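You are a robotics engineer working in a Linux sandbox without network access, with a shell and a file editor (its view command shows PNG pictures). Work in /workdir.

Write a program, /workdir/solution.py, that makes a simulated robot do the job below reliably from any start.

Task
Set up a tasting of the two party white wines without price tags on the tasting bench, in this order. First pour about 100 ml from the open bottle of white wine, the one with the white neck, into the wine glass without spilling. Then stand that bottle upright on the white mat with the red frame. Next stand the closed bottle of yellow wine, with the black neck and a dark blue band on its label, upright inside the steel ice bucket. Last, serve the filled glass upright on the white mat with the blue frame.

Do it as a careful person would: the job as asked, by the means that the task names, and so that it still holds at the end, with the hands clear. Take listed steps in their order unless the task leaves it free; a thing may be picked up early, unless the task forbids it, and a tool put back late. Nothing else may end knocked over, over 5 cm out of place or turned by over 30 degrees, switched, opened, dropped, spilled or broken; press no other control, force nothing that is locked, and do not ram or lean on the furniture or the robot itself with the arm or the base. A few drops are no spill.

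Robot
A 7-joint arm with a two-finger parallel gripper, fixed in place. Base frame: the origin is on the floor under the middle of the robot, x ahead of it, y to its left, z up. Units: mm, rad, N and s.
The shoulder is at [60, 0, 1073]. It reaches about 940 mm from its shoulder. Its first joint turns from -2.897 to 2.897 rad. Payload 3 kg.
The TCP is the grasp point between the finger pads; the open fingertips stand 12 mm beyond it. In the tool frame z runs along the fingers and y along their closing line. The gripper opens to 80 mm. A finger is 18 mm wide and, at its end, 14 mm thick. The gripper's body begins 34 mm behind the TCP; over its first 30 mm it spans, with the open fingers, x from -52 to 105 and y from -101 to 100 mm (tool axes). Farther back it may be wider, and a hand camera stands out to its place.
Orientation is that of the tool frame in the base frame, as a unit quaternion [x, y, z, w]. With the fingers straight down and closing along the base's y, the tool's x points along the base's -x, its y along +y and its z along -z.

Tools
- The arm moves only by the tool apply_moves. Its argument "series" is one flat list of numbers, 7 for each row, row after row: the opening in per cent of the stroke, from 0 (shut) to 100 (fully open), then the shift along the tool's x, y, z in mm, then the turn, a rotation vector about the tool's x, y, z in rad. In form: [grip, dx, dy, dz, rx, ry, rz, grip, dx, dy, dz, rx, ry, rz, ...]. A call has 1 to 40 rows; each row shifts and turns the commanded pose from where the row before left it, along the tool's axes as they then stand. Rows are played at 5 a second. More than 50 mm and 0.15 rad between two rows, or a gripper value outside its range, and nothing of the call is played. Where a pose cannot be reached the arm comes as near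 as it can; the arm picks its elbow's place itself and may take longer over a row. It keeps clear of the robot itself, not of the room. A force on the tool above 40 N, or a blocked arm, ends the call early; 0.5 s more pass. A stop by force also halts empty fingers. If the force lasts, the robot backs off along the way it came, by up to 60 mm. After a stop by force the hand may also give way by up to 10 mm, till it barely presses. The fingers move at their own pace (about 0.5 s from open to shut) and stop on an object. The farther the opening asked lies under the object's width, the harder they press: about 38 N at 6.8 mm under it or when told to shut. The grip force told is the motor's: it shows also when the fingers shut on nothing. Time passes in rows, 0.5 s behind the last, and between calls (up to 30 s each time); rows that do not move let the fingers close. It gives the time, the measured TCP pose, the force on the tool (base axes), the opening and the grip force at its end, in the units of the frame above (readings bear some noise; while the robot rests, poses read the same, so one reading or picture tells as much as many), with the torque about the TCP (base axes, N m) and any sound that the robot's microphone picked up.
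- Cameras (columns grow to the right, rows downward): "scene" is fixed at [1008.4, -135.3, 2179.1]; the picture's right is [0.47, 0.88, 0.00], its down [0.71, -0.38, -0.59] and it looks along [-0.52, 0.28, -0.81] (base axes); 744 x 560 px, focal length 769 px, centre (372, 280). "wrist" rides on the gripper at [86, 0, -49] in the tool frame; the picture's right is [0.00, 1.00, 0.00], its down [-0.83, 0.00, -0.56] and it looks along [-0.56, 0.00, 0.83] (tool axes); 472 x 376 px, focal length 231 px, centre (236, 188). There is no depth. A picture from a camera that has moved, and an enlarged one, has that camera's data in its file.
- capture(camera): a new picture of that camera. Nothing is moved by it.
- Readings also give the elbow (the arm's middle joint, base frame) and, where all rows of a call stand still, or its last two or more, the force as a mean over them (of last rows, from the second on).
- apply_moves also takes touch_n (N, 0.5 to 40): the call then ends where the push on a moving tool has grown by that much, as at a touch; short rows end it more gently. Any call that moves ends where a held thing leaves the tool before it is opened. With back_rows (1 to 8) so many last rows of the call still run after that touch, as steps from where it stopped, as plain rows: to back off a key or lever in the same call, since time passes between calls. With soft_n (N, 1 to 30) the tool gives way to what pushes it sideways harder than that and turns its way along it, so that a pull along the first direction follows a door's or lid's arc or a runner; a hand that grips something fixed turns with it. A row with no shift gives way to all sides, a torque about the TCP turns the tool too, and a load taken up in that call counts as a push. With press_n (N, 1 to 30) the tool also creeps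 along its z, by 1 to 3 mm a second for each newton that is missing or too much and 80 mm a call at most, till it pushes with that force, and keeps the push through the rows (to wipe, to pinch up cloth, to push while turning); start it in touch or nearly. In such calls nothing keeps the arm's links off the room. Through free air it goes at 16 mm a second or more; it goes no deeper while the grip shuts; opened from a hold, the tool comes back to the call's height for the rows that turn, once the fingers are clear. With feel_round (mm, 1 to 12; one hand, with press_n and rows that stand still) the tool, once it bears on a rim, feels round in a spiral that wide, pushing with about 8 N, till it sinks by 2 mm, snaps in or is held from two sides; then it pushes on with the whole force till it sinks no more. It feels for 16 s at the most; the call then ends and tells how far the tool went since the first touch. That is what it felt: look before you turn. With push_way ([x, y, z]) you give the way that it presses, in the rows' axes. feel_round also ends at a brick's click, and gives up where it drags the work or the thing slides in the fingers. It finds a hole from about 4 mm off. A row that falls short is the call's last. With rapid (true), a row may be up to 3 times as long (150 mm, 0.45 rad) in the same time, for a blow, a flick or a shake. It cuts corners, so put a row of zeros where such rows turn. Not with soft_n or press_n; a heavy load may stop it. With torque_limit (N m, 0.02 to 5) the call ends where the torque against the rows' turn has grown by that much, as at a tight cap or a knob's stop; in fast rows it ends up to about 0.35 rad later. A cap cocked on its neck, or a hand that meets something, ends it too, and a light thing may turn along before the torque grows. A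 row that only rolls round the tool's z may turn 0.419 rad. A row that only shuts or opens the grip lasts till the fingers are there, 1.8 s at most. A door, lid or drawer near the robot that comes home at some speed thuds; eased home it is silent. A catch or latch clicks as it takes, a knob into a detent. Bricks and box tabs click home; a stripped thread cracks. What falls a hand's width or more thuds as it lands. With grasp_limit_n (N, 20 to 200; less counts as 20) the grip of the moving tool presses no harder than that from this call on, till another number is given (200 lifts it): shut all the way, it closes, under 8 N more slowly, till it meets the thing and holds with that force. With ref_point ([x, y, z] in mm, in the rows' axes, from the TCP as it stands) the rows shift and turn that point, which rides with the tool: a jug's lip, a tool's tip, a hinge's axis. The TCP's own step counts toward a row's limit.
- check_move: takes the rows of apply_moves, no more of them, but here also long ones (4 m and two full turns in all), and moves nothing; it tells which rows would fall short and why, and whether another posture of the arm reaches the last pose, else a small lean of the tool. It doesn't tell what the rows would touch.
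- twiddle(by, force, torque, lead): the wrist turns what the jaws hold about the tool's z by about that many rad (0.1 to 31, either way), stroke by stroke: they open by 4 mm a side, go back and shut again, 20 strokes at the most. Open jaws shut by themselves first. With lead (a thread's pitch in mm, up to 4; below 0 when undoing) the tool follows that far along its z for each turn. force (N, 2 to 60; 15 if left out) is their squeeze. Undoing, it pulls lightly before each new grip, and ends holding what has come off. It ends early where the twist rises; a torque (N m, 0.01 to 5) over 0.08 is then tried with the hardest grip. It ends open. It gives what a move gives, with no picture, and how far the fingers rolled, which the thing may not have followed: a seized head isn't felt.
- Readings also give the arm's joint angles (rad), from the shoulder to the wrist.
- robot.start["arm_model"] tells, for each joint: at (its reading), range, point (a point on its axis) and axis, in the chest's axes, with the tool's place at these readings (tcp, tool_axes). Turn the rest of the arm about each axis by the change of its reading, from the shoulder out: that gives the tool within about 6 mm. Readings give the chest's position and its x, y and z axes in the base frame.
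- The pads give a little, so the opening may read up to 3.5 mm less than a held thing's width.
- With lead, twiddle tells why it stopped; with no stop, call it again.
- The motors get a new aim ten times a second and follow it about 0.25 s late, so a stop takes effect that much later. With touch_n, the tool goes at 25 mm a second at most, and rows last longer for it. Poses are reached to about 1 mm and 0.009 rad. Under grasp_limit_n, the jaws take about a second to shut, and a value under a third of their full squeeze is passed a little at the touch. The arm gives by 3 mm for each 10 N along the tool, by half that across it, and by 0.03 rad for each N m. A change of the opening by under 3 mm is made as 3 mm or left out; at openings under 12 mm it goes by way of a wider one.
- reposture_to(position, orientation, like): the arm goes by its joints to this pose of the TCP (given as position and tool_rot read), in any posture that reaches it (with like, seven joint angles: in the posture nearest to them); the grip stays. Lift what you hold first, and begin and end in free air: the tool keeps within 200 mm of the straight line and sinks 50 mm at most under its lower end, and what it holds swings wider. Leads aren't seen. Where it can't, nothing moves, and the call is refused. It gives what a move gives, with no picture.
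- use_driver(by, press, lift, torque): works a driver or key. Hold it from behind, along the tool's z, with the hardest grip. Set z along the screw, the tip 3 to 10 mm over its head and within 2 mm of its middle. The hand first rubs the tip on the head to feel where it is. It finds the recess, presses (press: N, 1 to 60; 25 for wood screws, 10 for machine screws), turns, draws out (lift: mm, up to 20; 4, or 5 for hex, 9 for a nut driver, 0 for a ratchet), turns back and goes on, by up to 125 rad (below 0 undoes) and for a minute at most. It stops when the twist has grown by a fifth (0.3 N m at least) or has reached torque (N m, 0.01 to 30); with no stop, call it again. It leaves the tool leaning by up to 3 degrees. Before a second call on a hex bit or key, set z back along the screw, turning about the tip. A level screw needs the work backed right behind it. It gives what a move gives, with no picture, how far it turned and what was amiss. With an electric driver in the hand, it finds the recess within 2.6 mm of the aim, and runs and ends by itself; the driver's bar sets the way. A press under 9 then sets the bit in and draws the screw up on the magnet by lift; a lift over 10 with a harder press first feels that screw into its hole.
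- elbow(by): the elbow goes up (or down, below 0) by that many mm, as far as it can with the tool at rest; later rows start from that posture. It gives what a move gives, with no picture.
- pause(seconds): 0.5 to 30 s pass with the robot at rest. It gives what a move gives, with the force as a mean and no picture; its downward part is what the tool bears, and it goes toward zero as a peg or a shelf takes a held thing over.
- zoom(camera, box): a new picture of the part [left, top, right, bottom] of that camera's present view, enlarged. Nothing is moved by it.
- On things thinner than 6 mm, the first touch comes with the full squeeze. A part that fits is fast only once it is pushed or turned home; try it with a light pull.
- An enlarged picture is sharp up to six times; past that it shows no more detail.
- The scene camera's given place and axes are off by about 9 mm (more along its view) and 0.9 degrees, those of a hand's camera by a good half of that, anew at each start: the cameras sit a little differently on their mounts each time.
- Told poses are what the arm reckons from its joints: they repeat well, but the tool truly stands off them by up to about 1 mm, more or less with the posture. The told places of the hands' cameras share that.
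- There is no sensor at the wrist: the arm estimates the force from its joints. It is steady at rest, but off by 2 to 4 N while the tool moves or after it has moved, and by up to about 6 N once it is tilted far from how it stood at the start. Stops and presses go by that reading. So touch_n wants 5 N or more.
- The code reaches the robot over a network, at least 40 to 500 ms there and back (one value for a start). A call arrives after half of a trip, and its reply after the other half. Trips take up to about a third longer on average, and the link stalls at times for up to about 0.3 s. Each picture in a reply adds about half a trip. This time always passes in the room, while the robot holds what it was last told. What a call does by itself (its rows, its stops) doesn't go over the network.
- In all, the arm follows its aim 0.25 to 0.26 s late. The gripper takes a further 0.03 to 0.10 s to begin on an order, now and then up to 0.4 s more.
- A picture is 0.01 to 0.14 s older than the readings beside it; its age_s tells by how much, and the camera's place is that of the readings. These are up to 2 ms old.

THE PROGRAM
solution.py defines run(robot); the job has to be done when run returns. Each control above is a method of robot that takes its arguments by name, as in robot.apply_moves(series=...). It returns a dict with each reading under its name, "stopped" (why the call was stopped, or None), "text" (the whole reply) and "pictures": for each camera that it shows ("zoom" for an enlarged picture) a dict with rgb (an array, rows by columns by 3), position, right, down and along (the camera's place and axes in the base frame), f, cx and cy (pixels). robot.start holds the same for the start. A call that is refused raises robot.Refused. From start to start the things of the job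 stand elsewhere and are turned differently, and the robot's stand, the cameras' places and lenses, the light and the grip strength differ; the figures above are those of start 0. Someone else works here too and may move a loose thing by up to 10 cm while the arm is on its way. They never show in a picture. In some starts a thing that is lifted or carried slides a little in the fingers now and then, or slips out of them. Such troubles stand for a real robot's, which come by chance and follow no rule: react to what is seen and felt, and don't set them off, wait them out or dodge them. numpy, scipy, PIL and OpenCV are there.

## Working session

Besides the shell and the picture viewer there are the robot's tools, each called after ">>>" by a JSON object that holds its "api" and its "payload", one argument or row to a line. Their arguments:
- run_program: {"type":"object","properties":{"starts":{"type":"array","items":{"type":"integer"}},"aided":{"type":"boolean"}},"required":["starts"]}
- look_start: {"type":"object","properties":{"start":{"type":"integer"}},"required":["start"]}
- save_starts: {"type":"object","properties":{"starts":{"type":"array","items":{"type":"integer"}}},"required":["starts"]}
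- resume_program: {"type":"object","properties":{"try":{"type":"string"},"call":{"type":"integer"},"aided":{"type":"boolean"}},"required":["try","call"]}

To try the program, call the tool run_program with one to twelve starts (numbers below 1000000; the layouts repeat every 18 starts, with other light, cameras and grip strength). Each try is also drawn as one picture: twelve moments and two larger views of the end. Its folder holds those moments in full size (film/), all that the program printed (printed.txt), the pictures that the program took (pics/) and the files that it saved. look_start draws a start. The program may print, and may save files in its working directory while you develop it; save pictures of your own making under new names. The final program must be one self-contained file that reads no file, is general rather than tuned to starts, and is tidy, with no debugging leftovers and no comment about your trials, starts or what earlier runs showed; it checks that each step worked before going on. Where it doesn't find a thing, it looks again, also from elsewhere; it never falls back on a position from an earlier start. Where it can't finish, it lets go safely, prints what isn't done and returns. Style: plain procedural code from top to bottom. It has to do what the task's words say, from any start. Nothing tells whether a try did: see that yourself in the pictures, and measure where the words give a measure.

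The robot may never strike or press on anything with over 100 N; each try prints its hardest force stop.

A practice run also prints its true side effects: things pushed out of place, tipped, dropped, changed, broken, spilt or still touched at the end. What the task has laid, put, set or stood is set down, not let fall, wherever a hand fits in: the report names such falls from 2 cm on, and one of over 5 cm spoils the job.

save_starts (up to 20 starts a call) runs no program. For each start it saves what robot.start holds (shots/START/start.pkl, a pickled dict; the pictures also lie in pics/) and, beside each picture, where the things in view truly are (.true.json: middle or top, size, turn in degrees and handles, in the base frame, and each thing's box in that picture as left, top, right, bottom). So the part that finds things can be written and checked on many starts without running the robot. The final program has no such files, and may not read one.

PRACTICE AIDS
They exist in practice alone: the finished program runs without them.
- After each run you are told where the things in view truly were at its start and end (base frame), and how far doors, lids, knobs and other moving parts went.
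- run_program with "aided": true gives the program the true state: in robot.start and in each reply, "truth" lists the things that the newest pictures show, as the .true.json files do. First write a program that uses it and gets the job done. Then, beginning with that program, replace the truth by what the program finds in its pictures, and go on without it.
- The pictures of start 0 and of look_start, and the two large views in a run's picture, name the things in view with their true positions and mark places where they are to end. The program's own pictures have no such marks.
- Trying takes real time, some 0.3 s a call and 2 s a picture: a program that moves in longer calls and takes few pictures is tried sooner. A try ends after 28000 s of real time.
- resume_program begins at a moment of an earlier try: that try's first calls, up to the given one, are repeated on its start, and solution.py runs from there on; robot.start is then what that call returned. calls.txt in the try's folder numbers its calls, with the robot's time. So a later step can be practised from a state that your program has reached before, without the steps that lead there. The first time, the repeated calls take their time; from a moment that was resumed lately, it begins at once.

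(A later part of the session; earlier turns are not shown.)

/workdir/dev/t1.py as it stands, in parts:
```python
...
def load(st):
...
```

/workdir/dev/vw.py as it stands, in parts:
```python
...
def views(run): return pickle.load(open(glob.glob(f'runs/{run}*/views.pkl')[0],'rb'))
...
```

```bash
cd /workdir; cat src/6_job.py; cat dev/trace.py
```

```text
# ---------------------------------------------------------------- moving

class Dropped(Trouble):
    """The load is no longer between the fingers."""


def note(job, reply):
    """Keep a reply's readings, and raise if the load has gone."""
    job.reading = reply
    if job.load is not None and abs(reply["width"] - job.load.grasp.width) > min(6, 0.7 * job.load.grasp.width):
        raise Dropped(f"the {job.load.name} slipped out of the fingers")
    return reply


def send(job, places, attitudes, **options):
    """One call that takes the tool from where it stands through these places and attitudes."""
    place, axes = tool_pose(job)
    series = []
    for next_place, next_axes in zip(places, attitudes):
        twist = Rotation.from_matrix(axes.T @ next_axes).as_rotvec()
        series += [float(value) for value in (job.opening / 0.8, *axes.T @ (next_place - place), *twist)]
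        place, axes = next_place, next_axes
    return job.robot.apply_moves(series=series, **options)


def play(job, path, **options):
    """One call through a list of poses."""
    path = np.array(path)
    reply = send(job, path[:, :3], attitude(path[:, 3:]), **options)
    job.pose = np.concatenate([reply["position"], path[-1, 3:]])
    return note(job, reply)


def move(job, *route, pace=40.0, **options):
    """Go through the poses of a route, easing in and out of each leg; pace is the longest row."""
    for goal in route:
        for _ in range(3):
            place, axes = tool_pose(job)
            start = np.concatenate([place, angles_near(axes, job.pose[3:])])
            start[3] += np.round((goal[3] - start[3]) / (2 * np.pi)) * 2 * np.pi
            rows = max(np.linalg.norm(goal[:3] - place) / pace, np.linalg.norm(goal[3:] - start[3:]) / (pace / 320))
            count = min(int(rows * np.pi / 2) + 1, 40)
            shares = (1 - np.cos(np.arange(1, count + 1) / count * np.pi)) / 2
            reply = play(job, start + shares[:, None] * (goal - start), **options)
            if reply["stopped"] or np.linalg.norm(job.pose[:3] - goal[:3]) < 5:
                break
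        if reply["stopped"] or np.linalg.norm(job.pose[:3] - goal[:3]) >= 5:
            raise Trouble(f"a move ended early: {reply['stopped'] or 'out of reach'}")


def angles_near(axes, angles):
    """Azimuth, pitch and roll of these tool axes, counted the same way round as angles."""
    exact = Rotation.from_matrix(axes @ LEVEL_TOOL.T).as_euler("ZYX")
    return angles + (exact - angles + np.pi) % (2 * np.pi) - np.pi


def set_fingers(job, opening, steps=1, **options):
    series = []
    for job.opening in np.linspace(job.reading["width"], opening, steps + 1)[1:]:
        series += [float(job.opening / 0.8), 0, 0, 0, 0, 0, 0]
    note(job, job.robot.apply_moves(series=series + series[-7:] * 2, **options))


def reposture(job, pose, q):
    """Go by the joints, in short stages, to a pose high over the bench, in the posture q."""
    for stage in np.linspace(joints(job), q, int(abs(q - joints(job)).max() / 1.2) + 2)[1:]:
        places, axes, _, _ = forward(job.arm, np.linspace(joints(job), stage, 25)[1:])
        try:
            reply = job.robot.reposture_to(position=places[-1].tolist(), like=stage.tolist(),
                                           orientation=Rotation.from_matrix(axes[-1]).as_quat().tolist())
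        except job.robot.Refused:
            reply = send(job, places, axes)
        if note(job, reply)["stopped"] or np.linalg.norm(reply["position"] - places[-1]) > 20:
            raise Trouble("the arm could not change its posture")
    job.pose = pose.copy()


def overlook(job, point, slant=0.0):
    """Hold the wrist camera high over the bench, looking at point from the robot's side turned by slant."""
    psi = polar(point)[1] + slant
    out = point[:2] - SHOULDER - 170 * heading(psi)[:2]
    out *= np.clip(np.linalg.norm(out), 330, 470) / np.linalg.norm(out)
    pose = poses(np.append(SHOULDER + out, job.bench + 460), psi + np.pi, np.pi / 2)
    bearing = polar(pose)[1]
    seed = np.array([[bearing, -0.2, 0, 1.7, 0, 1.7, (bearing - psi + np.pi) % (2 * np.pi) - np.pi]])
    reposture(job, pose, solve(job.arm, seed, pose[None, :3], attitude(pose[None, 3:]), 20)[0][0])


# ---------------------------------------------------------------- the survey

def sight_mats(job, whole, guesses):
    """Close looks at the mats from a view's camera, where they are guessed to be or else seem to be in it."""
    sightings = []
    for name in MATS:
        guess = guesses[name] if name in guesses else find_mat(job, [whole], name, ahead(job), 750)[1]
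        for view in close_ups(job, name, guess, 45, [whole.camera]):
            score, foot, yaw = find_mat(job, [view], name, guess, 60)
            if score > GOOD_MAT:
                sightings.append((view, name, foot, yaw))
                guesses.setdefault(name, foot)
    return sightings


def ahead(job):
    """The middle of the space that the arm can work in."""
    return np.array([400.0, 150.0, job.bench])


def survey(job):
    """Calibrate the cameras on the mats' frames, then find the things."""
    views = [make_view(job, job.robot.start["pictures"][camera], camera) for camera in ("wrist", "scene")]
    guesses = {}
    sightings = sight_mats(job, views[1], guesses)
    for k, slant in enumerate((-1.1, 0.0, 1.1, 0.5, -0.5, 1.4, -1.4)):
        middle = np.mean(list(guesses.values()), 0) if guesses else np.append(SHOULDER, job.bench) + 550 * heading(0.6 + slant)
        overlook(job, middle, slant)
        views.append(capture(job, "wrist"))
        sightings += sight_mats(job, views[-1], guesses)
        counts = [sum(name == seen and view.camera == "wrist" for view, seen, *_ in sightings) for name in MATS]
        if k >= 2 and min(counts) >= 2:
            break
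    if min(counts) == 0:
        raise Trouble("a mat was not found")
    sightings += sight_mats(job, capture(job, "scene"), guesses)
    if calibrate(job, sightings) > 1.0:
        raise Trouble("the cameras disagree about the mats")
    middle = (job.at["red mat"] + job.at["blue mat"]) / 2
    for name in SHAPES:
        found = search(job, views, name, middle, 700)
        for swing in (-0.5, 0.5, 0.0, -0.9):
            if not found:
                overlook(job, np.append(SHOULDER, job.bench) + 620 * heading(polar(middle)[1] + swing))
                views += [capture(job, "wrist"), capture(job, "scene")]
                found = search(job, views, name, middle, 700)
        if not found:
            raise Trouble(f"the {name} was not found")
    feet = [job.at[name] for name in SHAPES if name != "bucket"]
    job.spots = [(one + other) / 2 for k, one in enumerate(feet) for other in feet[k:]]


def find_again(job, name):
    """See a thing from above, from several sides if need be."""
    for slant in (0.0, -1.0, 1.0):
        overlook(job, job.at[name], slant)
        if recheck(job, name):
            return
    if not search(job, [capture(job, "wrist"), capture(job, "scene")], name, job.at[name], 400):
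        raise Trouble(f"the {name} is not to be seen standing")


def standing(job):
    """The things that may still be moved by someone else and are neither held nor covered."""
    return [name for name in job.at if name not in job.settled and (job.load is None or name != job.load.name)]


# ---------------------------------------------------------------- picking and placing

def withdraw(job, opening):
    """Open the fingers, draw them back and rise."""
    job.load = None
    set_fingers(job, opening, 4)
    move(job, backed(job.pose), pace=14)
    move(job, *way_up(job, job.pose))


def pick(job, load, plan):
    """Take a thing by the planned route. False if things turned out to stand otherwise than planned."""
    perch, above, before, hold = plan.route
    reposture(job, perch, plan.entry)
    job.opening = load.grasp.opening
    move(job, above)
    if changes(job, standing(job)):
        move(job, perch)
        return False
    move(job, before)
    if changes(job, standing(job)):
        move(job, above, perch)
        return False
    hold = poses(job.at[load.name], hold[3], hold[4], tip=load.foot)
    move(job, backed(hold))
    move(job, hold, pace=12)
    set_fingers(job, 0.0)
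    job.load = load
    note(job, job.reading)
    return True


def measure_load(job):
    """See how far the upright load has slid in the fingers."""
    load, (place, axes) = job.load, tool_pose(job)
    foot = place + axes @ load.foot
    views = close_ups(job, load.name, foot - 20 * UP, 40, ["scene"])
    if views:
        feet = foot + np.arange(-45, 10, 0.5)[:, None] * UP
        total, seen = match(job, views, load.name, feet, 1.0)
        scores = total / np.maximum(seen, 0.5)
        if scores.max() > GOOD_MATCH:
            load.foot = axes.T @ (peak(feet, scores) - place)


def touch_down(job, down):
    """Lower the load until the bench bears it."""
    move(job, at_height(down, down[2] + 30), pace=25)
    for _ in range(4):
        borne = note(job, job.robot.pause(seconds=1.0))["mean force"][2]
        heights = np.arange(job.pose[2] - 1.2, down[2] - 12, -1.2)[:40]
        if not len(heights):
            break
        reply = play(job, [at_height(down, z) for z in heights], touch_n=6)
        if reply["stopped"] and job.pose[2] < down[2] + 28:
            return
    raise Trouble(f"the {job.load.name} met nothing to stand on")


def spot_for(job, goal):
    return job.at[goal] + (4.0 if goal == "bucket" else MAT_TOP) * UP


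def put(job, goal, spot=None):
    """Carry the load to its goal, or to a free spot, set it down and withdraw."""
    load = job.load
    for _ in range(4):
        aim = spot_for(job, goal) if spot is None else spot
        plan = plan_place(job, joints(job), job.pose, load, aim, goal)
        if plan.cost >= LIMIT:
            raise Trouble(f"no room to set the {load.name} down")
        move(job, *plan.route[1:-1], pace=25)
        if not changes(job, standing(job)):
            break
    measure_load(job)
    aim = spot_for(job, goal) if spot is None else spot
    touch_down(job, poses(aim, *plan.route[-1][3:], tip=load.foot))
    job.at[load.name] = aim
    withdraw(job, load.grasp.opening)


def free_spots(job, name):
    """Places on the bench where a thing may stand for a while."""
    return [spot for spot in job.spots
            if all(np.linalg.norm(spot - foot) > (190 if other == "bucket" else 120)
                   for other, foot in job.at.items() if other != name)]


def best_pick(job, name, spot, into=None, pour=False):
    """The cheapest of a thing's grasps for taking it to spot."""
    grasps = [BODY] if pour else [STEM] if name == "glass" else [NECK]
    plans = [(held(name, grasp), plan_step(job, held(name, grasp), spot, into, pour)) for grasp in grasps]
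    return min(plans, key=lambda pair: pair[1].total)


def choose(job, name, goal, pour=False):
    """How to take a thing, and the free spot to take it to first if the direct way is too tight, else None."""
    load, plan = best_pick(job, name, spot_for(job, goal), goal, pour)
    best = (plan.total, load, plan, None)
    for spot in free_spots(job, name):
        if best[0] > 2 * TIGHT + 3 * pour and np.linalg.norm(spot - job.at[name]) > 60:
            load, plan = best_pick(job, name, spot)
            if plan.total + TIGHT < min(best[0], LIMIT):
                there = SimpleNamespace(**{**vars(job), "at": {**job.at, name: spot}})
                total = plan.total + TIGHT + best_pick(there, name, spot_for(job, goal), goal, pour)[1].total
                best = min(best, (total, load, plan, spot), key=lambda option: option[0])
    if best[0] >= LIMIT:
        raise Trouble(f"no room to handle the {name}")
    return best[1:]


def take(job, name, goal, pour=False):
    """Get a thing into the hand in such a way that it can go to its goal."""
    for _ in range(6):
        load, plan, spot = choose(job, name, goal, pour)
        if pick(job, load, plan):
            if spot is None:
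                return
            put(job, None, spot)
        find_again(job, name)
    raise Trouble(f"the {name} could not be taken")


def bring(job, name, goal):
    """Stand a thing at its goal and see that it is there."""
    for _ in range(5):
        try:
            if job.load is None:
                take(job, name, goal)
            put(job, goal)
        except Dropped:
            withdraw(job, job.load.grasp.opening)
        find_again(job, name)
        if np.linalg.norm(job.at[name][:2] - job.at[goal][:2]) < 20:
            job.settled += [name, goal]
            return
    raise Trouble(f"the {name} did not get to the {goal}")


# ---------------------------------------------------------------- pouring

SERVING = 100.0
NEWTONS_PER_ML = 0.00973


def weigh_flow(job, poured, before):
    """At rest, follow the bottle's loss of weight while the flow is good.

    The force reading jumps with every move, so only its changes at rest count, and the time between
    two rests is bridged with the flows on either side. before is the time and flow at the end of the last rest.
    """
    note(job, job.robot.pause(seconds=1.0))
    times, weights = [], []
    while True:
        reply = note(job, job.robot.pause(seconds=0.7))
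        times.append(reply["time_s"])
        weights.append(reply["mean force"][2] / NEWTONS_PER_ML)
        if len(times) < 3:
            continue
        first, flow = (max(np.polyfit(times[part], weights[part], 1)[0], 0) for part in (slice(4), slice(-4, None)))
        total = poured + (first + before[1]) / 2 * (times[0] - before[0]) + weights[-1] - weights[0]
        if flow < 1.0 and poured == 0:
            return 0.0, (times[-1], flow)
        if total + flow * 1.5 > SERVING or flow < (3.5 if total < 80 else 1.2) and len(times) > 3:
            return total, (times[-1], flow)


def pour(job):
    """Tilt the held bottle over the glass, little by little, until a serving has left it."""
    load = job.load
    for _ in range(4):
        plan = plan_pour(job, joints(job), job.pose, load)
        if plan.cost >= LIMIT:
            raise Trouble("no room to pour")
        move(job, *plan.route[1:], pace=25)
        if not changes(job, standing(job)):
            break
    measure_load(job)
    azimuth, tilt = plan.route[-1][3], POUR_TILTS[0]
    move(job, over_glass(job, load, azimuth, plan.side * tilt), pace=25)
    before = (job.reading["time_s"], 0.0)
    while tilt < POUR_TILTS[-1]:
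        job.poured, before = weigh_flow(job, job.poured, before)
        if job.poured + before[1] * 1.5 > SERVING:
            break
        tilt += np.radians(1.5 if job.poured == 0 else 1.0)
        play(job, [over_glass(job, load, azimuth, plan.side * tilt)])
    job.poured += before[1] * 1.0
    play(job, [over_glass(job, load, azimuth, plan.side * angle) for angle in tilt - np.radians([4, 8, 12, 15])])
    note(job, job.robot.pause(seconds=1.5))
    move(job, plan.route[-1], pace=25)
    if job.poured < 0.85 * SERVING:
        raise Trouble("the bottle ran dry")


def serve_wine(job):
    """Take the open bottle and pour from it; it stays in the hand if it can go on to its mat from there."""
    for _ in range(5):
        try:
            take(job, "open bottle", "red mat", pour=True)
            origin = job.at["open bottle"]
            pour(job)
            break
        except Dropped:
            withdraw(job, BODY.opening)
            find_again(job, "open bottle")
    else:
        raise Trouble("the open bottle keeps slipping")
    if plan_place(job, joints(job), job.pose, job.load, spot_for(job, "red mat"), "red mat").cost > TIGHT:
        spots = [origin, *free_spots(job, "open bottle")]
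        put(job, None, min(spots, key=lambda spot: plan_place(job, joints(job), job.pose, job.load, spot).cost))
        find_again(job, "open bottle")


# ---------------------------------------------------------------- the job

def run(robot):
    job = SimpleNamespace(
        robot=robot, reading=robot.start, arm=arm_model(robot.start), pose=None, opening=80.0, load=None,
        bench=BENCH_GUESS, fix={"wrist": np.zeros(6), "scene": np.zeros(6)}, at={}, spots=[], settled=[], poured=0.0)
    survey(job)
    serve_wine(job)
    bring(job, "open bottle", "red mat")
    bring(job, "closed bottle", "bucket")
    bring(job, "glass", "blue mat")

# ======== dev instrumentation
import time as _t, pickle as _pk, traceback as _tb
np.set_printoptions(precision=1,suppress=True,linewidth=200)
_LOG=open('trace.txt','w'); _D={'truth':{}, 'n':0,'views':[],'pour':[]}
def L(*a): print(*a,file=_LOG,flush=True)
def _names(things):
    out={}
    for t in things or []:
        c=np.array(t.get('centre',t.get('top')),float); n=t['name']
        if n=='white wine bottle':
            prev=_D['truth']; h=t['size'][2]
            n='open bottle' if h<294.5 else 'closed bottle'
        elif n=='wine glass': n='glass'
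        elif n=='ice bucket': n='bucket'; c[2]=934
        elif n=='beer mat':
            job=_D.get('job'); 
            if job is None or 'red mat' not in job.at: continue
            n=min(MATS,key=lambda m:np.linalg.norm(_D['truth'].get(m,(job.at[m],))[0][:2]-c[:2]))
        out[n]=(c,t.get('tilt',0),t.get('foot_top_z'))
    return out
class _Rob:
    def __init__(s,r): s._r=r; s.start=r.start; s.Refused=r.Refused; _D['truth'].update(_names(r.start.get('truth')))
    def __getattr__(s,k):
        f=getattr(s._r,k)
        def g(**kw):
            _D['n']+=1
            try: r=f(**kw)
            except s.Refused as e: L('#',_D['n'],k,'REFUSED',e); raise
            job=_D.get('job')
            if 'position' in r:
                extra=[l for l in r['text'].split('\n') if not l.startswith(('time_s','position','tool_rot','wrist_force','ft_t','width','grip_f','joint','elbow','chest','mean f'))]
                L('#',_D['n'],k[:5],len(kw.get('series',[]))//7,'t',r['time_s'],r['position'],'F',r.get('mean force',r['wrist_force']),'T',r['ft_torque'],'w',r['width'],r['grip_force'],'q',r['joint angles'] if k!='pause' else '',extra or '')
            for n,(c,tilt,fz) in _names(r.get('truth')).items():
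                old=_D['truth'].get(n)
                if job is not None and job.load is not None and job.load.name==n:
                    if 'position' in r:
                        R=Rotation.from_quat(r['tool_rot']).as_matrix(); loc=R.T@(c-r['position'])
                        if np.linalg.norm(loc-_D.get('loc',0))>1.8: L('   INHAND',n,loc,'tilt',tilt); _D['loc']=loc
                elif old is not None and (np.linalg.norm(c-old[0])>1.5 or abs(tilt-old[1])>1): L('   MOVED',n,old[0],'->',c,'tilt',tilt,'at call',_D['n'])
                _D['truth'][n]=(c,tilt,fz)
            return r
        return g
def _wrap(name,after):
    f=globals()[name]
    def g(job,*a,**k):
        _D['job']=job; t=_t.time(); n0=_D['n']
        if after is None: L('>>',name,[x for x in a if isinstance(x,str)],'call',_D['n'])
        r=f(job,*a,**k)
        if after: after(job,a,r)
        return r
    globals()[name]=g
def _err(n,foot):
    t=_D['truth'].get(n); return (foot[:2]-t[0][:2]) if t else ''
_cu=close_ups
def close_ups(job,name,foot,reach,cameras=("scene","wrist")):
    v=_cu(job,name,foot,reach,cameras); _D['last']=v
    _D['views'].append(dict(n=_D['n'],name=name,foot=foot,reach=reach,at=dict(job.at),truth=dict(_D['truth']),fix=job.fix,bench=job.bench,reading={k:x for k,x in job.reading.items() if k not in('pictures','truth')},load=job.load and vars(job.load).copy(),
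        views=[{**vars(x),'rgb':cv2.imencode('.jpg',x.rgb.astype(np.uint8),[1,96])[1]} for x in v]))
    return v
_wrap('judge',lambda job,a,r:L('   judge',a[0],'call',_D['n'],''.join(v.camera[0] for v in _D['last']),None if r[0] is None else '%.2f'%r[0],r[1],'err',_err(a[0],r[1])))
_wrap('calibrate',lambda job,a,r:L('   calib %.2f'%r,len(a[0]),'bench %.1f'%job.bench,job.fix['wrist']*np.repeat([1,1000],3),job.fix['scene']*np.repeat([1,1000],3)))
_wrap('choose',lambda job,a,r:L('   choose',a,'total %.1f'%r[1].total,'rel %.0f'%np.degrees(r[1].route[-1][3]-polar(job.at[a[0]])[1]),'spot',r[2]))
_wrap('measure_load',lambda job,a,r:L('   load',job.load.name,job.load.foot,'call',_D['n']))
_wrap('weigh_flow',lambda job,a,r:L('   flow tilt %.1f total %.1f rate %.1f'%(np.degrees(job.pose[5]),r[0],r[1][1])))
for _n in ('survey','pick','put','pour','touch_down','withdraw','find_again','bring'): _wrap(_n,None)
_run=run
def run(robot):
    t=_t.time()
    try: _run(_Rob(robot))
    except Exception: L(_tb.format_exc()); print(_tb.format_exc()[-300:])
    job=_D['job']; print('poured %.0f'%job.poured,'real %.0fs'%(_t.time()-t))
    _pk.dump(_D['views'],open('views.pkl','wb'))
```

```bash
cd /workdir; ls runs; ls runs/016_start1 | head; cat dev/vw.py; sed -e 's/ T \[[^]]*\]//' -e 's/ q \[[^]]*\]//' runs/016_start1/trace.txt | awk '/>> pour/,/>> put/' | grep -v judge | awk '{print substr($0,1,110)}' | head -150
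```

```text
002_start0
003_start0
004_start0
005_start0
006_start0
007_start0
008_start18
008_start19
008_start20
008_start21
008_start22
008_start23
008_start24
008_start25
008_start26
009_start27
009_start28
009_start29
009_start30
009_start31
009_start32
009_start33
009_start34
009_start35
010_start0
011_start11
012_start1
013_start1
014_start1
015_start1
016_start1
calls.txt
film
film.png
pics
printed.txt
solution.py
trace.txt
views.pkl
# usage: vw.py run out cols cellw  name:call[,call] ...   (montage of logged close-ups)
import sys,pickle,cv2,numpy as np,glob
def views(run): return pickle.load(open(glob.glob(f'runs/{run}*/views.pkl')[0],'rb'))
def mont(ims,out,cols,w):
    ims=[cv2.resize(i,(w,int(w*0.76)),interpolation=cv2.INTER_AREA) for i in ims]
    while len(ims)%cols: ims.append(ims[0]*0)
    cv2.imwrite(out,np.vstack([np.hstack(ims[i:i+cols]) for i in range(0,len(ims),cols)])[...,::-1])
if __name__=='__main__':
    V=views(sys.argv[1]); calls=[int(c) for c in sys.argv[5:]]
    mont([cv2.imdecode(v['rgb'],1) for c in calls for e in V if e['n']==c and e['views'] for v in e['views']],sys.argv[2],int(sys.argv[3]),int(sys.argv[4]))
>> pour [] call 56
# 57 apply 7 t 46.1 [81.3, 521.8, 1144.6] F [-2.0, -1.7, -7.2] w 70.8 41.6 
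   INHAND open bottle [30.4  0.3  2.8] tilt 0
# 58 apply 21 t 50.9 [413.7, 514.1, 1143.2] F [-1.2, 1.0, -9.3] w 70.8 41.0 
   load open bottle [-115.7    0.     5. ] call 64
# 65 apply 24 t 57.5 [413.6, 513.5, 1120.7] F [-3.0, -2.4, -9.0] w 70.8 41.0 
# 66 pause 0 t 59.0 [413.4, 513.7, 1120.4] F [-2.7, -1.19, -9.12] w 70.8 41.0 q  
# 67 pause 0 t 60.3 [413.4, 513.7, 1120.3] F [-2.68, -1.2, -9.14] w 70.8 40.5 q  
# 68 pause 0 t 61.6 [413.4, 513.7, 1120.3] F [-2.67, -1.18, -9.13] w 70.8 41.0 q  
# 69 pause 0 t 62.9 [413.3, 513.8, 1120.3] F [-2.68, -1.18, -9.13] w 70.8 41.0 q  
   flow tilt 66.0 total 0.0 rate 0.4
# 70 apply 1 t 63.6 [414.7, 514.8, 1121.2] F [-2.8, -1.5, -10.2] w 70.8 40.6 
# 71 pause 0 t 65.2 [414.9, 514.9, 1121.0] F [-2.79, -1.44, -9.99] w 70.8 40.9 q  
# 72 pause 0 t 66.5 [414.9, 514.9, 1121.0] F [-2.8, -1.46, -9.99] w 70.8 41.2 q  
# 73 pause 0 t 67.8 [414.9, 514.9, 1121.0] F [-2.83, -1.45, -10.01] w 70.8 40.5 q  
# 74 pause 0 t 69.1 [414.9, 514.9, 1121.0] F [-2.83, -1.46, -10.0] w 70.8 41.2 q  
   flow tilt 67.5 total 0.0 rate 0.0
# 75 apply 1 t 69.9 [415.4, 516.8, 1122.6] F [-2.8, -1.4, -9.4] w 70.8 41.2 
# 76 pause 0 t 71.5 [415.4, 516.8, 1122.7] F [-2.79, -1.35, -9.53] w 70.8 40.7 q  
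# 77 pause 0 t 72.7 [415.4, 516.8, 1122.7] F [-2.8, -1.37, -9.53] w 70.8 41.0 q  
# 78 pause 0 t 74.0 [415.4, 516.8, 1122.7] F [-2.78, -1.36, -9.53] w 70.8 40.9 q  
# 79 pause 0 t 75.3 [415.4, 516.8, 1122.7] F [-2.78, -1.35, -9.52] w 70.8 41.1 q  
   flow tilt 69.0 total 0.0 rate 0.4
# 80 apply 1 t 76.1 [416.8, 518.0, 1124.6] F [-3.0, 0.2, -10.0] w 70.5 40.2 
# 81 pause 0 t 77.6 [416.8, 518.0, 1124.8] F [-2.92, 0.19, -9.88] w 70.5 40.3 q  
# 82 pause 0 t 78.9 [416.8, 518.0, 1124.8] F [-2.91, 0.18, -9.86] w 70.5 41.3 q  
# 83 pause 0 t 80.2 [416.8, 518.0, 1124.8] F [-2.92, 0.18, -9.86] w 70.5 40.1 q  
# 84 pause 0 t 81.5 [416.8, 518.0, 1124.8] F [-2.92, 0.19, -9.82] w 70.5 40.6 q  
# 85 pause 0 t 82.8 [416.8, 518.0, 1124.8] F [-2.92, 0.19, -9.83] w 70.5 40.9 q  
   flow tilt 70.5 total 5.6 rate 1.0
# 86 apply 1 t 83.6 [415.7, 518.4, 1124.6] F [-3.0, 0.4, -9.0] w 70.5 41.0 
# 87 pause 0 t 85.2 [415.8, 518.4, 1124.6] F [-3.07, 0.39, -9.05] w 70.5 40.3 q  
# 88 pause 0 t 86.4 [415.8, 518.4, 1124.6] F [-3.05, 0.4, -9.04] w 70.5 40.6 q  
# 89 pause 0 t 87.7 [415.8, 518.4, 1124.7] F [-3.07, 0.41, -9.03] w 70.5 41.2 q  
# 90 pause 0 t 89.0 [415.8, 518.4, 1124.6] F [-3.1, 0.42, -9.05] w 70.5 40.4 q  
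# 91 pause 0 t 90.2 [415.8, 518.4, 1124.6] F [-3.09, 0.41, -9.04] w 70.5 40.7 q  
   flow tilt 71.5 total 7.5 rate 0.0
# 92 apply 1 t 91.0 [417.2, 519.8, 1126.4] F [-2.6, -0.3, -8.0] w 70.5 40.7 
# 93 pause 0 t 92.6 [417.1, 519.8, 1126.5] F [-2.55, -0.31, -7.81] w 70.5 40.5 q  
# 94 pause 0 t 93.9 [417.1, 519.8, 1126.5] F [-2.55, -0.33, -7.82] w 70.5 40.7 q  
# 95 pause 0 t 95.3 [417.1, 519.8, 1126.5] F [-2.59, -0.33, -7.81] w 70.5 40.5 q  
# 96 pause 0 t 96.6 [417.1, 519.8, 1126.5] F [-2.58, -0.35, -7.81] w 70.5 40.5 q  
# 97 pause 0 t 97.8 [417.1, 519.8, 1126.5] F [-2.59, -0.35, -7.82] w 70.5 40.6 q  
   flow tilt 72.5 total 7.5 rate 0.0
# 98 apply 1 t 98.6 [417.4, 519.6, 1127.6] F [-2.3, -0.1, -7.8] w 70.5 40.8 
# 99 pause 0 t 100.2 [417.3, 519.6, 1127.3] F [-2.44, -0.08, -8.01] w 70.5 41.0 q  
# 100 pause 0 t 101.5 [417.3, 519.6, 1127.2] F [-2.41, -0.09, -8.03] w 70.5 40.6 q  
# 101 pause 0 t 102.8 [417.2, 519.6, 1127.2] F [-2.41, -0.08, -8.01] w 70.5 41.4 q  
# 102 pause 0 t 104.0 [417.2, 519.6, 1127.2] F [-2.44, -0.08, -8.02] w 70.5 40.7 q  
# 103 pause 0 t 105.3 [417.2, 519.6, 1127.2] F [-2.47, -0.07, -8.03] w 70.5 40.7 q  
   flow tilt 73.5 total 7.5 rate 0.0
# 104 apply 1 t 106.1 [417.3, 519.8, 1128.0] F [-3.1, -1.2, -8.4] w 70.5 40.8 
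# 105 pause 0 t 107.7 [417.7, 520.4, 1127.9] F [-2.84, -1.31, -8.5] w 70.5 40.8 q  
# 106 pause 0 t 109.1 [417.7, 520.4, 1127.8] F [-2.65, -1.42, -8.64] w 70.5 41.3 q  
# 107 pause 0 t 110.4 [417.7, 520.4, 1127.8] F [-2.66, -1.42, -8.64] w 70.5 41.0 q  
# 108 pause 0 t 111.7 [417.7, 520.4, 1127.8] F [-2.65, -1.4, -8.6] w 70.5 41.0 q  
# 109 pause 0 t 112.9 [417.7, 520.4, 1127.8] F [-2.64, -1.4, -8.6] w 70.5 41.0 q  
   flow tilt 74.5 total 14.1 rate 1.3
# 110 apply 1 t 113.7 [418.0, 520.7, 1129.3] F [-2.5, -1.1, -8.3] w 70.5 40.5 
# 111 pause 0 t 115.3 [418.1, 520.9, 1128.9] F [-2.41, -0.41, -8.88] w 70.5 40.5 q  
# 112 pause 0 t 116.5 [418.1, 520.9, 1128.9] F [-2.41, -0.42, -8.88] w 70.5 40.4 q  
# 113 pause 0 t 117.8 [418.1, 520.9, 1128.9] F [-2.42, -0.42, -8.88] w 70.5 40.6 q  
# 114 pause 0 t 119.1 [418.1, 520.9, 1128.9] F [-2.42, -0.43, -8.89] w 70.5 40.7 q  
# 115 pause 0 t 120.4 [418.1, 520.9, 1128.9] F [-2.39, -0.44, -8.87] w 70.5 40.2 q  
   flow tilt 75.5 total 17.8 rate 0.2
# 116 apply 1 t 121.2 [418.1, 521.3, 1130.9] F [-3.2, -2.1, -9.5] w 70.5 40.3 
# 117 pause 0 t 122.7 [418.1, 521.2, 1130.8] F [-3.2, -2.16, -9.5] w 70.5 41.0 q  
# 118 pause 0 t 124.0 [418.1, 521.2, 1130.8] F [-3.2, -2.18, -9.48] w 70.5 40.5 q  
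# 119 pause 0 t 125.3 [418.1, 521.2, 1130.8] F [-3.18, -2.18, -9.47] w 70.5 40.7 q  
# 120 pause 0 t 126.5 [418.1, 521.2, 1130.8] F [-3.18, -2.16, -9.48] w 70.5 40.8 q  
# 121 pause 0 t 127.8 [418.1, 521.2, 1130.8] F [-3.17, -2.16, -9.49] w 70.5 40.6 q  
   flow tilt 76.5 total 17.0 rate 0.0
# 122 apply 1 t 128.6 [418.7, 522.4, 1130.9] F [-2.5, -1.0, -9.4] w 70.5 40.7 
# 123 pause 0 t 130.2 [418.7, 522.3, 1130.9] F [-2.53, -1.09, -9.44] w 70.5 40.7 q  
# 124 pause 0 t 131.4 [418.7, 522.3, 1130.9] F [-2.53, -1.08, -9.43] w 70.5 40.5 q  
# 125 pause 0 t 132.7 [418.7, 522.3, 1130.9] F [-2.53, -1.06, -9.43] w 70.5 40.2 q  
# 126 pause 0 t 134.1 [418.7, 522.3, 1130.9] F [-2.54, -1.09, -9.43] w 70.5 40.4 q  
# 127 pause 0 t 135.4 [418.7, 522.3, 1130.9] F [-2.54, -1.09, -9.44] w 70.5 41.1 q  
   flow tilt 77.5 total 16.0 rate 0.0
# 128 apply 1 t 136.1 [417.6, 521.8, 1132.7] F [-1.9, -0.5, -8.4] w 70.5 41.3 
# 129 pause 0 t 137.7 [417.6, 521.8, 1132.8] F [-1.84, -0.57, -8.44] w 70.5 40.4 q  
# 130 pause 0 t 139.0 [417.6, 521.8, 1132.8] F [-1.84, -0.56, -8.44] w 70.5 40.0 q  
# 131 pause 0 t 140.3 [417.6, 521.8, 1132.8] F [-1.84, -0.56, -8.45] w 70.5 40.3 q  
# 132 pause 0 t 141.6 [417.6, 521.8, 1132.8] F [-1.84, -0.56, -8.44] w 70.5 40.3 q  
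# 133 pause 0 t 142.8 [417.6, 521.8, 1132.8] F [-1.86, -0.56, -8.45] w 70.5 40.2 q  
   flow tilt 78.5 total 15.0 rate 0.0
# 134 apply 1 t 143.6 [419.5, 523.0, 1133.7] F [-1.5, -0.5, -8.6] w 70.5 40.5 
# 135 pause 0 t 145.2 [419.6, 522.9, 1133.7] F [-1.55, -0.57, -8.53] w 70.5 41.2 q  
# 136 pause 0 t 146.5 [419.5, 522.9, 1133.7] F [-1.56, -0.55, -8.51] w 70.5 41.2 q  
# 137 pause 0 t 147.7 [419.5, 522.9, 1133.8] F [-1.54, -0.55, -8.48] w 70.5 40.4 q  
# 138 pause 0 t 149.0 [419.5, 522.9, 1133.8] F [-1.55, -0.52, -8.48] w 70.5 40.8 q  
# 139 pause 0 t 150.3 [419.5, 522.9, 1133.8] F [-1.56, -0.51, -8.47] w 70.5 40.3 q  
   flow tilt 79.5 total 20.9 rate 1.0
# 140 apply 1 t 151.1 [418.3, 523.2, 1134.0] F [-1.4, -0.4, -8.2] w 70.5 40.6 
# 141 pause 0 t 152.6 [418.7, 522.4, 1133.9] F [-1.61, -0.6, -8.45] w 70.5 40.5 q  
# 142 pause 0 t 153.9 [418.8, 522.3, 1133.9] F [-1.79, -0.69, -8.4] w 70.5 40.9 q  
# 143 pause 0 t 155.2 [418.7, 522.4, 1133.9] F [-1.79, -0.69, -8.37] w 70.5 40.7 q  
# 144 pause 0 t 156.5 [418.8, 522.3, 1133.9] F [-1.79, -0.7, -8.38] w 70.5 40.6 q  
# 145 pause 0 t 157.7 [418.7, 522.3, 1133.9] F [-1.8, -0.7, -8.36] w 70.5 40.5 q  
   flow tilt 80.5 total 28.3 rate 0.9
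# 146 apply 1 t 159.3 [419.4, 523.5, 1137.0] F [-3.3, -0.4, -8.9] w 70.5 40.3 
# 147 pause 0 t 160.8 [419.4, 523.5, 1136.9] F [-3.23, -0.54, -8.89] w 70.5 40.7 q  
# 148 pause 0 t 162.1 [419.4, 523.5, 1136.9] F [-3.24, -0.54, -8.84] w 70.5 40.3 q  
# 149 pause 0 t 163.4 [419.4, 523.5, 1137.0] F [-3.25, -0.54, -8.8] w 70.5 41.0 q  
# 150 pause 0 t 164.7 [419.4, 523.5, 1137.0] F [-3.27, -0.53, -8.78] w 70.5 40.4 q  
# 151 pause 0 t 165.9 [419.4, 523.5, 1137.0] F [-3.26, -0.52, -8.74] w 70.5 40.4 q  
   flow tilt 81.5 total 46.2 rate 2.6
# 152 apply 1 t 166.9 [418.9, 523.1, 1137.2] F [-2.3, -0.2, -8.5] w 70.5 40.0 
# 153 pause 0 t 168.4 [419.0, 523.1, 1137.3] F [-2.52, -0.29, -8.35] w 70.5 40.1 q  
# 154 pause 0 t 169.7 [419.0, 523.1, 1137.4] F [-2.53, -0.27, -8.27] w 70.5 40.8 q  
# 155 pause 0 t 171.0 [419.0, 523.1, 1137.4] F [-2.52, -0.28, -8.2] w 70.5 40.6 q  
# 156 pause 0 t 172.3 [419.0, 523.1, 1137.4] F [-2.5, -0.28, -8.15] w 70.5 41.2 q  
# 157 pause 0 t 173.5 [419.0, 523.1, 1137.4] F [-2.53, -0.28, -8.12] w 70.5 39.9 q  
# 158 pause 0 t 174.8 [419.0, 523.1, 1137.4] F [-2.54, -0.29, -8.13] w 70.5 40.9 q  
   flow tilt 82.5 total 73.2 rate 2.0
# 159 apply 1 t 176.3 [419.6, 524.1, 1139.9] F [-3.6, -0.1, -9.3] w 70.5 40.7 
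# 160 pause 0 t 177.9 [419.5, 524.2, 1140.0] F [-3.56, -0.07, -9.34] w 70.5 40.7 q  
# 161 pause 0 t 179.2 [419.5, 524.1, 1140.0] F [-3.56, -0.05, -9.27] w 70.5 40.6 q  
# 162 pause 0 t 180.5 [419.5, 524.2, 1140.0] F [-3.59, -0.02, -9.21] w 70.5 41.0 q  
# 163 pause 0 t 181.7 [419.5, 524.1, 1140.0] F [-3.59, -0.01, -9.19] w 70.5 40.3 q  
# 164 pause 0 t 183.0 [419.5, 524.1, 1140.0] F [-3.58, -0.03, -9.14] w 70.5 40.0 q  
   flow tilt 83.5 total 98.3 rate 3.4
# 165 apply 4 t 184.5 [415.4, 515.5, 1122.7] F [-3.2, -1.1, -7.3] w 70.5 40.6 
# 166 pause 0 t 186.6 [415.4, 515.7, 1122.4] F [-3.04, -0.62, -7.59] w 70.5 40.2 q  
# 167 apply 25 t 192.2 [413.4, 513.7, 1145.1] F [-1.0, 0.2, -9.6] w 70.5 40.1 
>> bring ['open bottle', 'red mat'] call 167
>> put ['red mat'] call 167
```

```bash
cd /workdir; cat runs/016_start1/printed.txt; ls shots/18; python - <<'E'
import json,glob
f=sorted(glob.glob('shots/18/pics/*.true.json'))[0]
d=json.load(open(f))
for t in (d if isinstance(d,list) else d.get('things',d)): print(t)
E
```

```text
poured 102 real 893sls: cannot access 'shots/18': No such file or directory
Traceback (most recent call last):
  File "<stdin>", line 2, in <module>
IndexError: list index out of range
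```

```bash
cd /workdir; ls shots start0 start0/pics; python - <<'E'
import json,glob
for f in sorted(glob.glob('start0/pics/*.json')): print(f, open(f).read()[:200])
import pickle
V=pickle.load(open('runs/016_start1/views.pkl','rb'))
for e in V:
    if e['name']=='glass': print(e['n'],[v['camera'] for v in e['views']],e['reading']['position'],e['foot'])
E
f=$(ls shots/*/pics/*.true.json | head -1); python -c "
import json,sys
d=json.load(open('$f'))
print(d.keys() if isinstance(d,dict) else '')
for t in (d if isinstance(d,list) else d.get('things',[])):
    if 'wine' in t['name']: print(t)"
```

```text
shots:
0
1
10
11
12
13
14
15
16
17
2
3
4
5
6
7
8
9

start0:
pics

start0/pics:
000_scene.json
000_scene.png
000_wrist.json
000_wrist.png
start0/pics/000_scene.json {"position": [1008.4, -135.3, 2179.1], "right": [0.4741, 0.8805, 0.0], "down": [0.7101, -0.3823, -0.5913], "along": [-0.5206, 0.2803, -0.8065], "f": 769.3, "cx": 372.0, "cy": 280.0, "age_s": 0.041}
start0/pics/000_wrist.json {"position": [29.9, 393.7, 1431.1], "right": [0.001, 1.0, 0.0005], "down": [0.8261, -0.0011, 0.5635], "along": [0.5636, -0.0002, -0.8261], "f": 231.0, "cx": 236.0, "cy": 188.0, "age_s": 0.023}
26 ['scene', 'wrist'] [412.9, 310.1, 1390.2] [328.54636384 354.6795213  929.93929086]
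42 ['scene', 'wrist'] [-3.7, 534.8, 1329.6] [330.33986636 354.85457214 929.93929086]
53 ['scene', 'wrist'] [-3.3, 535.5, 1045.7] [330.12113687 356.65057362 929.93929086]
63 ['scene'] [413.7, 514.1, 1143.2] [330.38502654 356.70556011 929.93929086]
174 ['scene'] [323.4, 602.4, 1145.4] [330.95872852 358.21795177 929.93929086]
194 ['scene'] [554.0, 115.6, 1329.9] [330.53769243 357.54440998 929.93929086]
200 ['scene'] [553.6, 114.4, 1185.5] [330.49828628 356.79553759 929.93929086]
208 ['scene'] [616.9, 334.2, 1509.3] [330.50542507 356.62034545 929.93929086]
229 ['scene', 'wrist'] [247.2, 390.6, 1330.3] [330.54031122 356.60183936 929.93929086]
234 ['scene', 'wrist'] [246.7, 390.4, 996.6] [329.46809382 355.70480092 929.93929086]
241 ['scene'] [463.9, 445.5, 1095.7] [ 468.55184349  447.10899032 1008.69424277]
252 ['scene', 'wrist'] [354.1, 322.2, 1389.7] [469.0433079  447.33996854 931.43929086]
dict_keys(['time_s', 'things'])
{'name': 'white wine bottle', 'centre': [187.0, 559.0, 1076.0], 'size': [75.0, 75.0, 293.0], 'yaw': 136.0, 'tilt': 0, 'foot_top_z': [930.0, 1223.0], 'box': [460, 127, 507, 249]}
{'name': 'wine glass', 'centre': [385.0, 479.0, 1032.0], 'size': [81.0, 79.0, 205.0], 'yaw': -102.0, 'tilt': 0, 'foot_top_z': [930.0, 1135.0], 'handles': [[385.0, 479.0, 988.0]], 'box': [480, 238, 531, 334]}
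{'name': 'white wine bottle', 'centre': [576.0, 80.0, 1078.0], 'size': [75.0, 75.0, 296.0], 'yaw': -79.0, 'tilt': 0, 'foot_top_z': [930.0, 1226.0], 'box': [338, 404, 388, 517]}
```

```bash
cd /workdir; python dev/vw.py 016_start1 pics/a.png 4 450 53 174 229 234 252
```

```text
(no output)
```

View /workdir/pics/a.png

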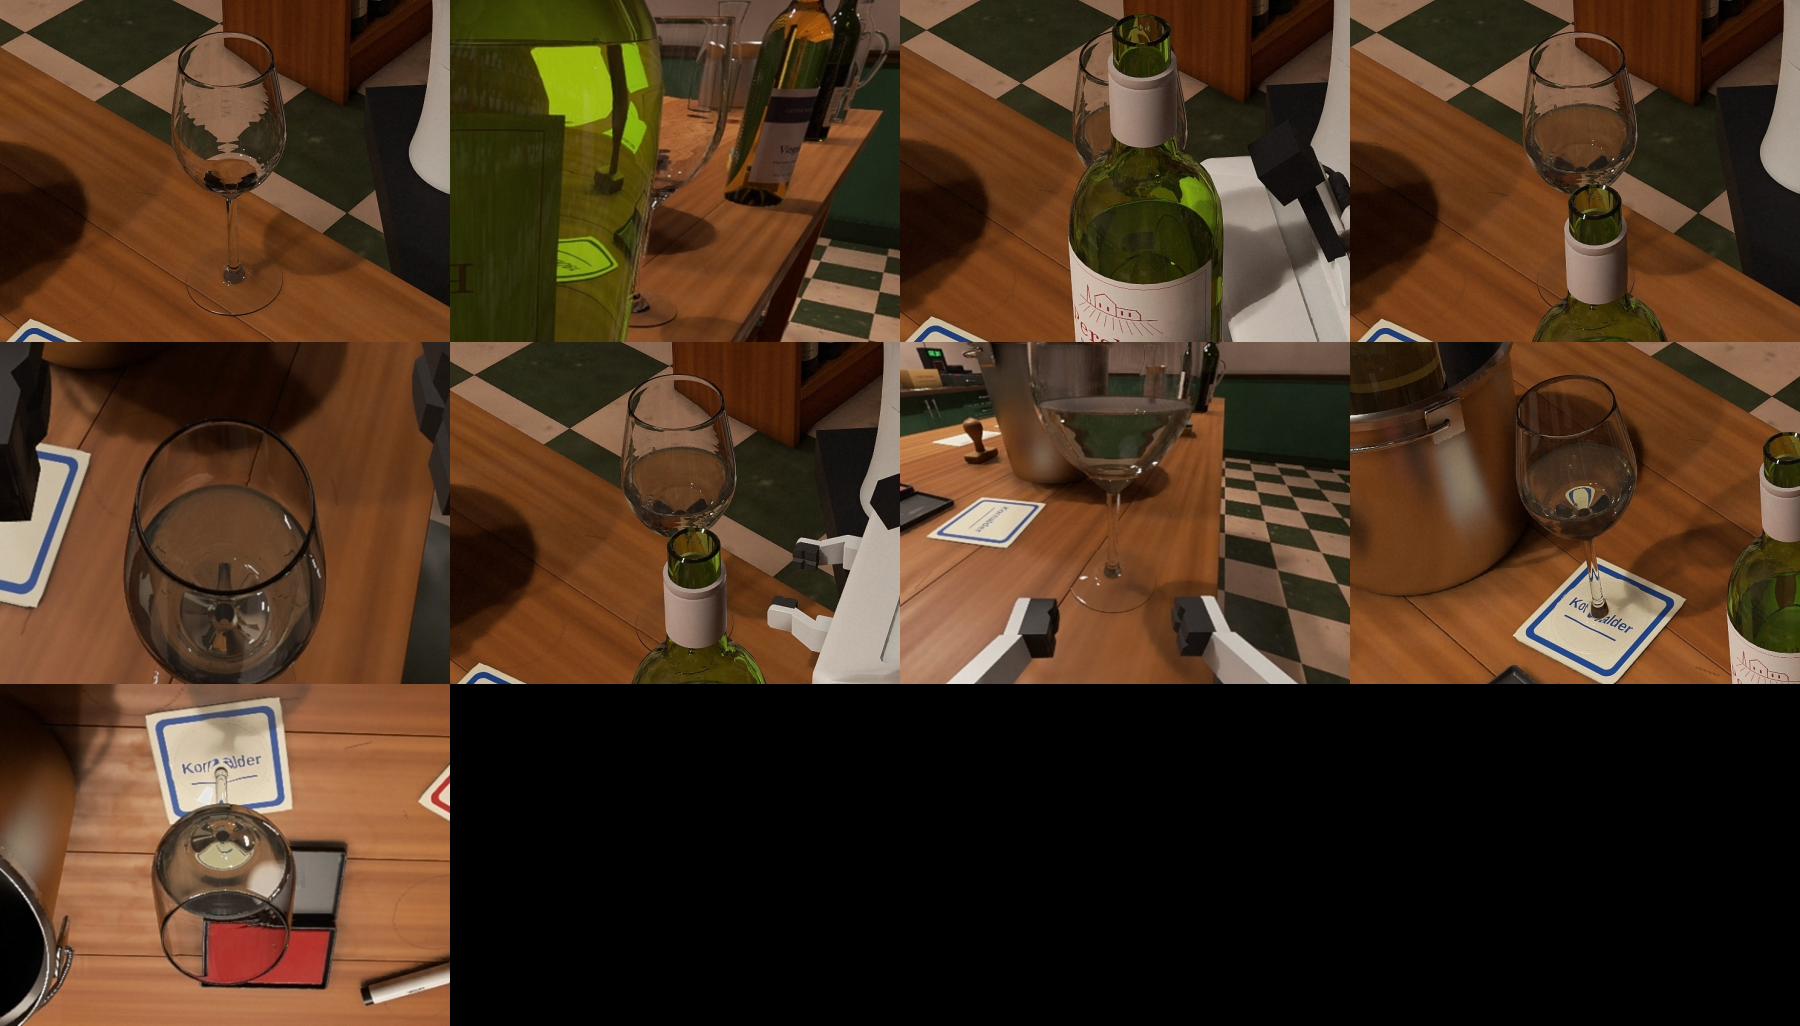

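```bash
cd /workdir; ls runs/016_start1/pics | sed 's/^[0-9]*_//' | sort | uniq -c; cut -c1-90 runs/016_start1/calls.txt | sed -n '1,12p;60,70p'; ls -l --time-style=full-iso runs/016_start1/pics | awk '{print $7,$9}' | sed -n '2,12p;100,110p'; nproc; free -g
```

```text
      2 scene.json
      2 scene.png
      4 wrist.json
      4 wrist.png
     81 zoom.json
     81 zoom.png
1 0.8 s zoom
2 1.6 s zoom
3 3.3 s reposture_to
4 3.4 s capture
5 3.5 s zoom
6 3.7 s zoom
7 5.5 s reposture_to
8 7.2 s reposture_to
9 7.2 s capture
10 7.4 s zoom
11 7.5 s zoom
12 9.3 s reposture_to
60 51.4 s zoom
61 51.6 s zoom
62 51.8 s zoom
63 52.0 s zoom
64 57.5 s apply_moves
65 59.0 s pause
66 60.3 s pause
67 61.6 s pause
68 62.9 s pause
69 63.6 s apply_moves
70 65.2 s pause
00:00:00.000000000 000_scene.json
00:00:00.000000000 000_scene.png
00:00:00.000000000 000_wrist.json
00:00:00.000000000 000_wrist.png
00:00:00.000000000 001_zoom.json
00:00:00.000000000 001_zoom.png
00:00:00.000000000 002_zoom.json
00:00:00.000000000 002_zoom.png
00:00:00.000000000 004_wrist.json
00:00:00.000000000 004_wrist.png
00:00:00.000000000 005_zoom.json
00:00:00.000000000 072_zoom.json
00:00:00.000000000 072_zoom.png
00:00:00.000000000 073_zoom.json
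00:00:00.000000000 073_zoom.png
00:00:00.000000000 199_zoom.json
00:00:00.000000000 199_zoom.png
00:00:00.000000000 200_zoom.json
00:00:00.000000000 200_zoom.png
00:00:00.000000000 201_zoom.json
00:00:00.000000000 201_zoom.png
00:00:00.000000000 202_zoom.json
2
               total        used        free      shared  buff/cache   available
Mem:               3           0           3           0           0           3
Swap:              0           0           0
```

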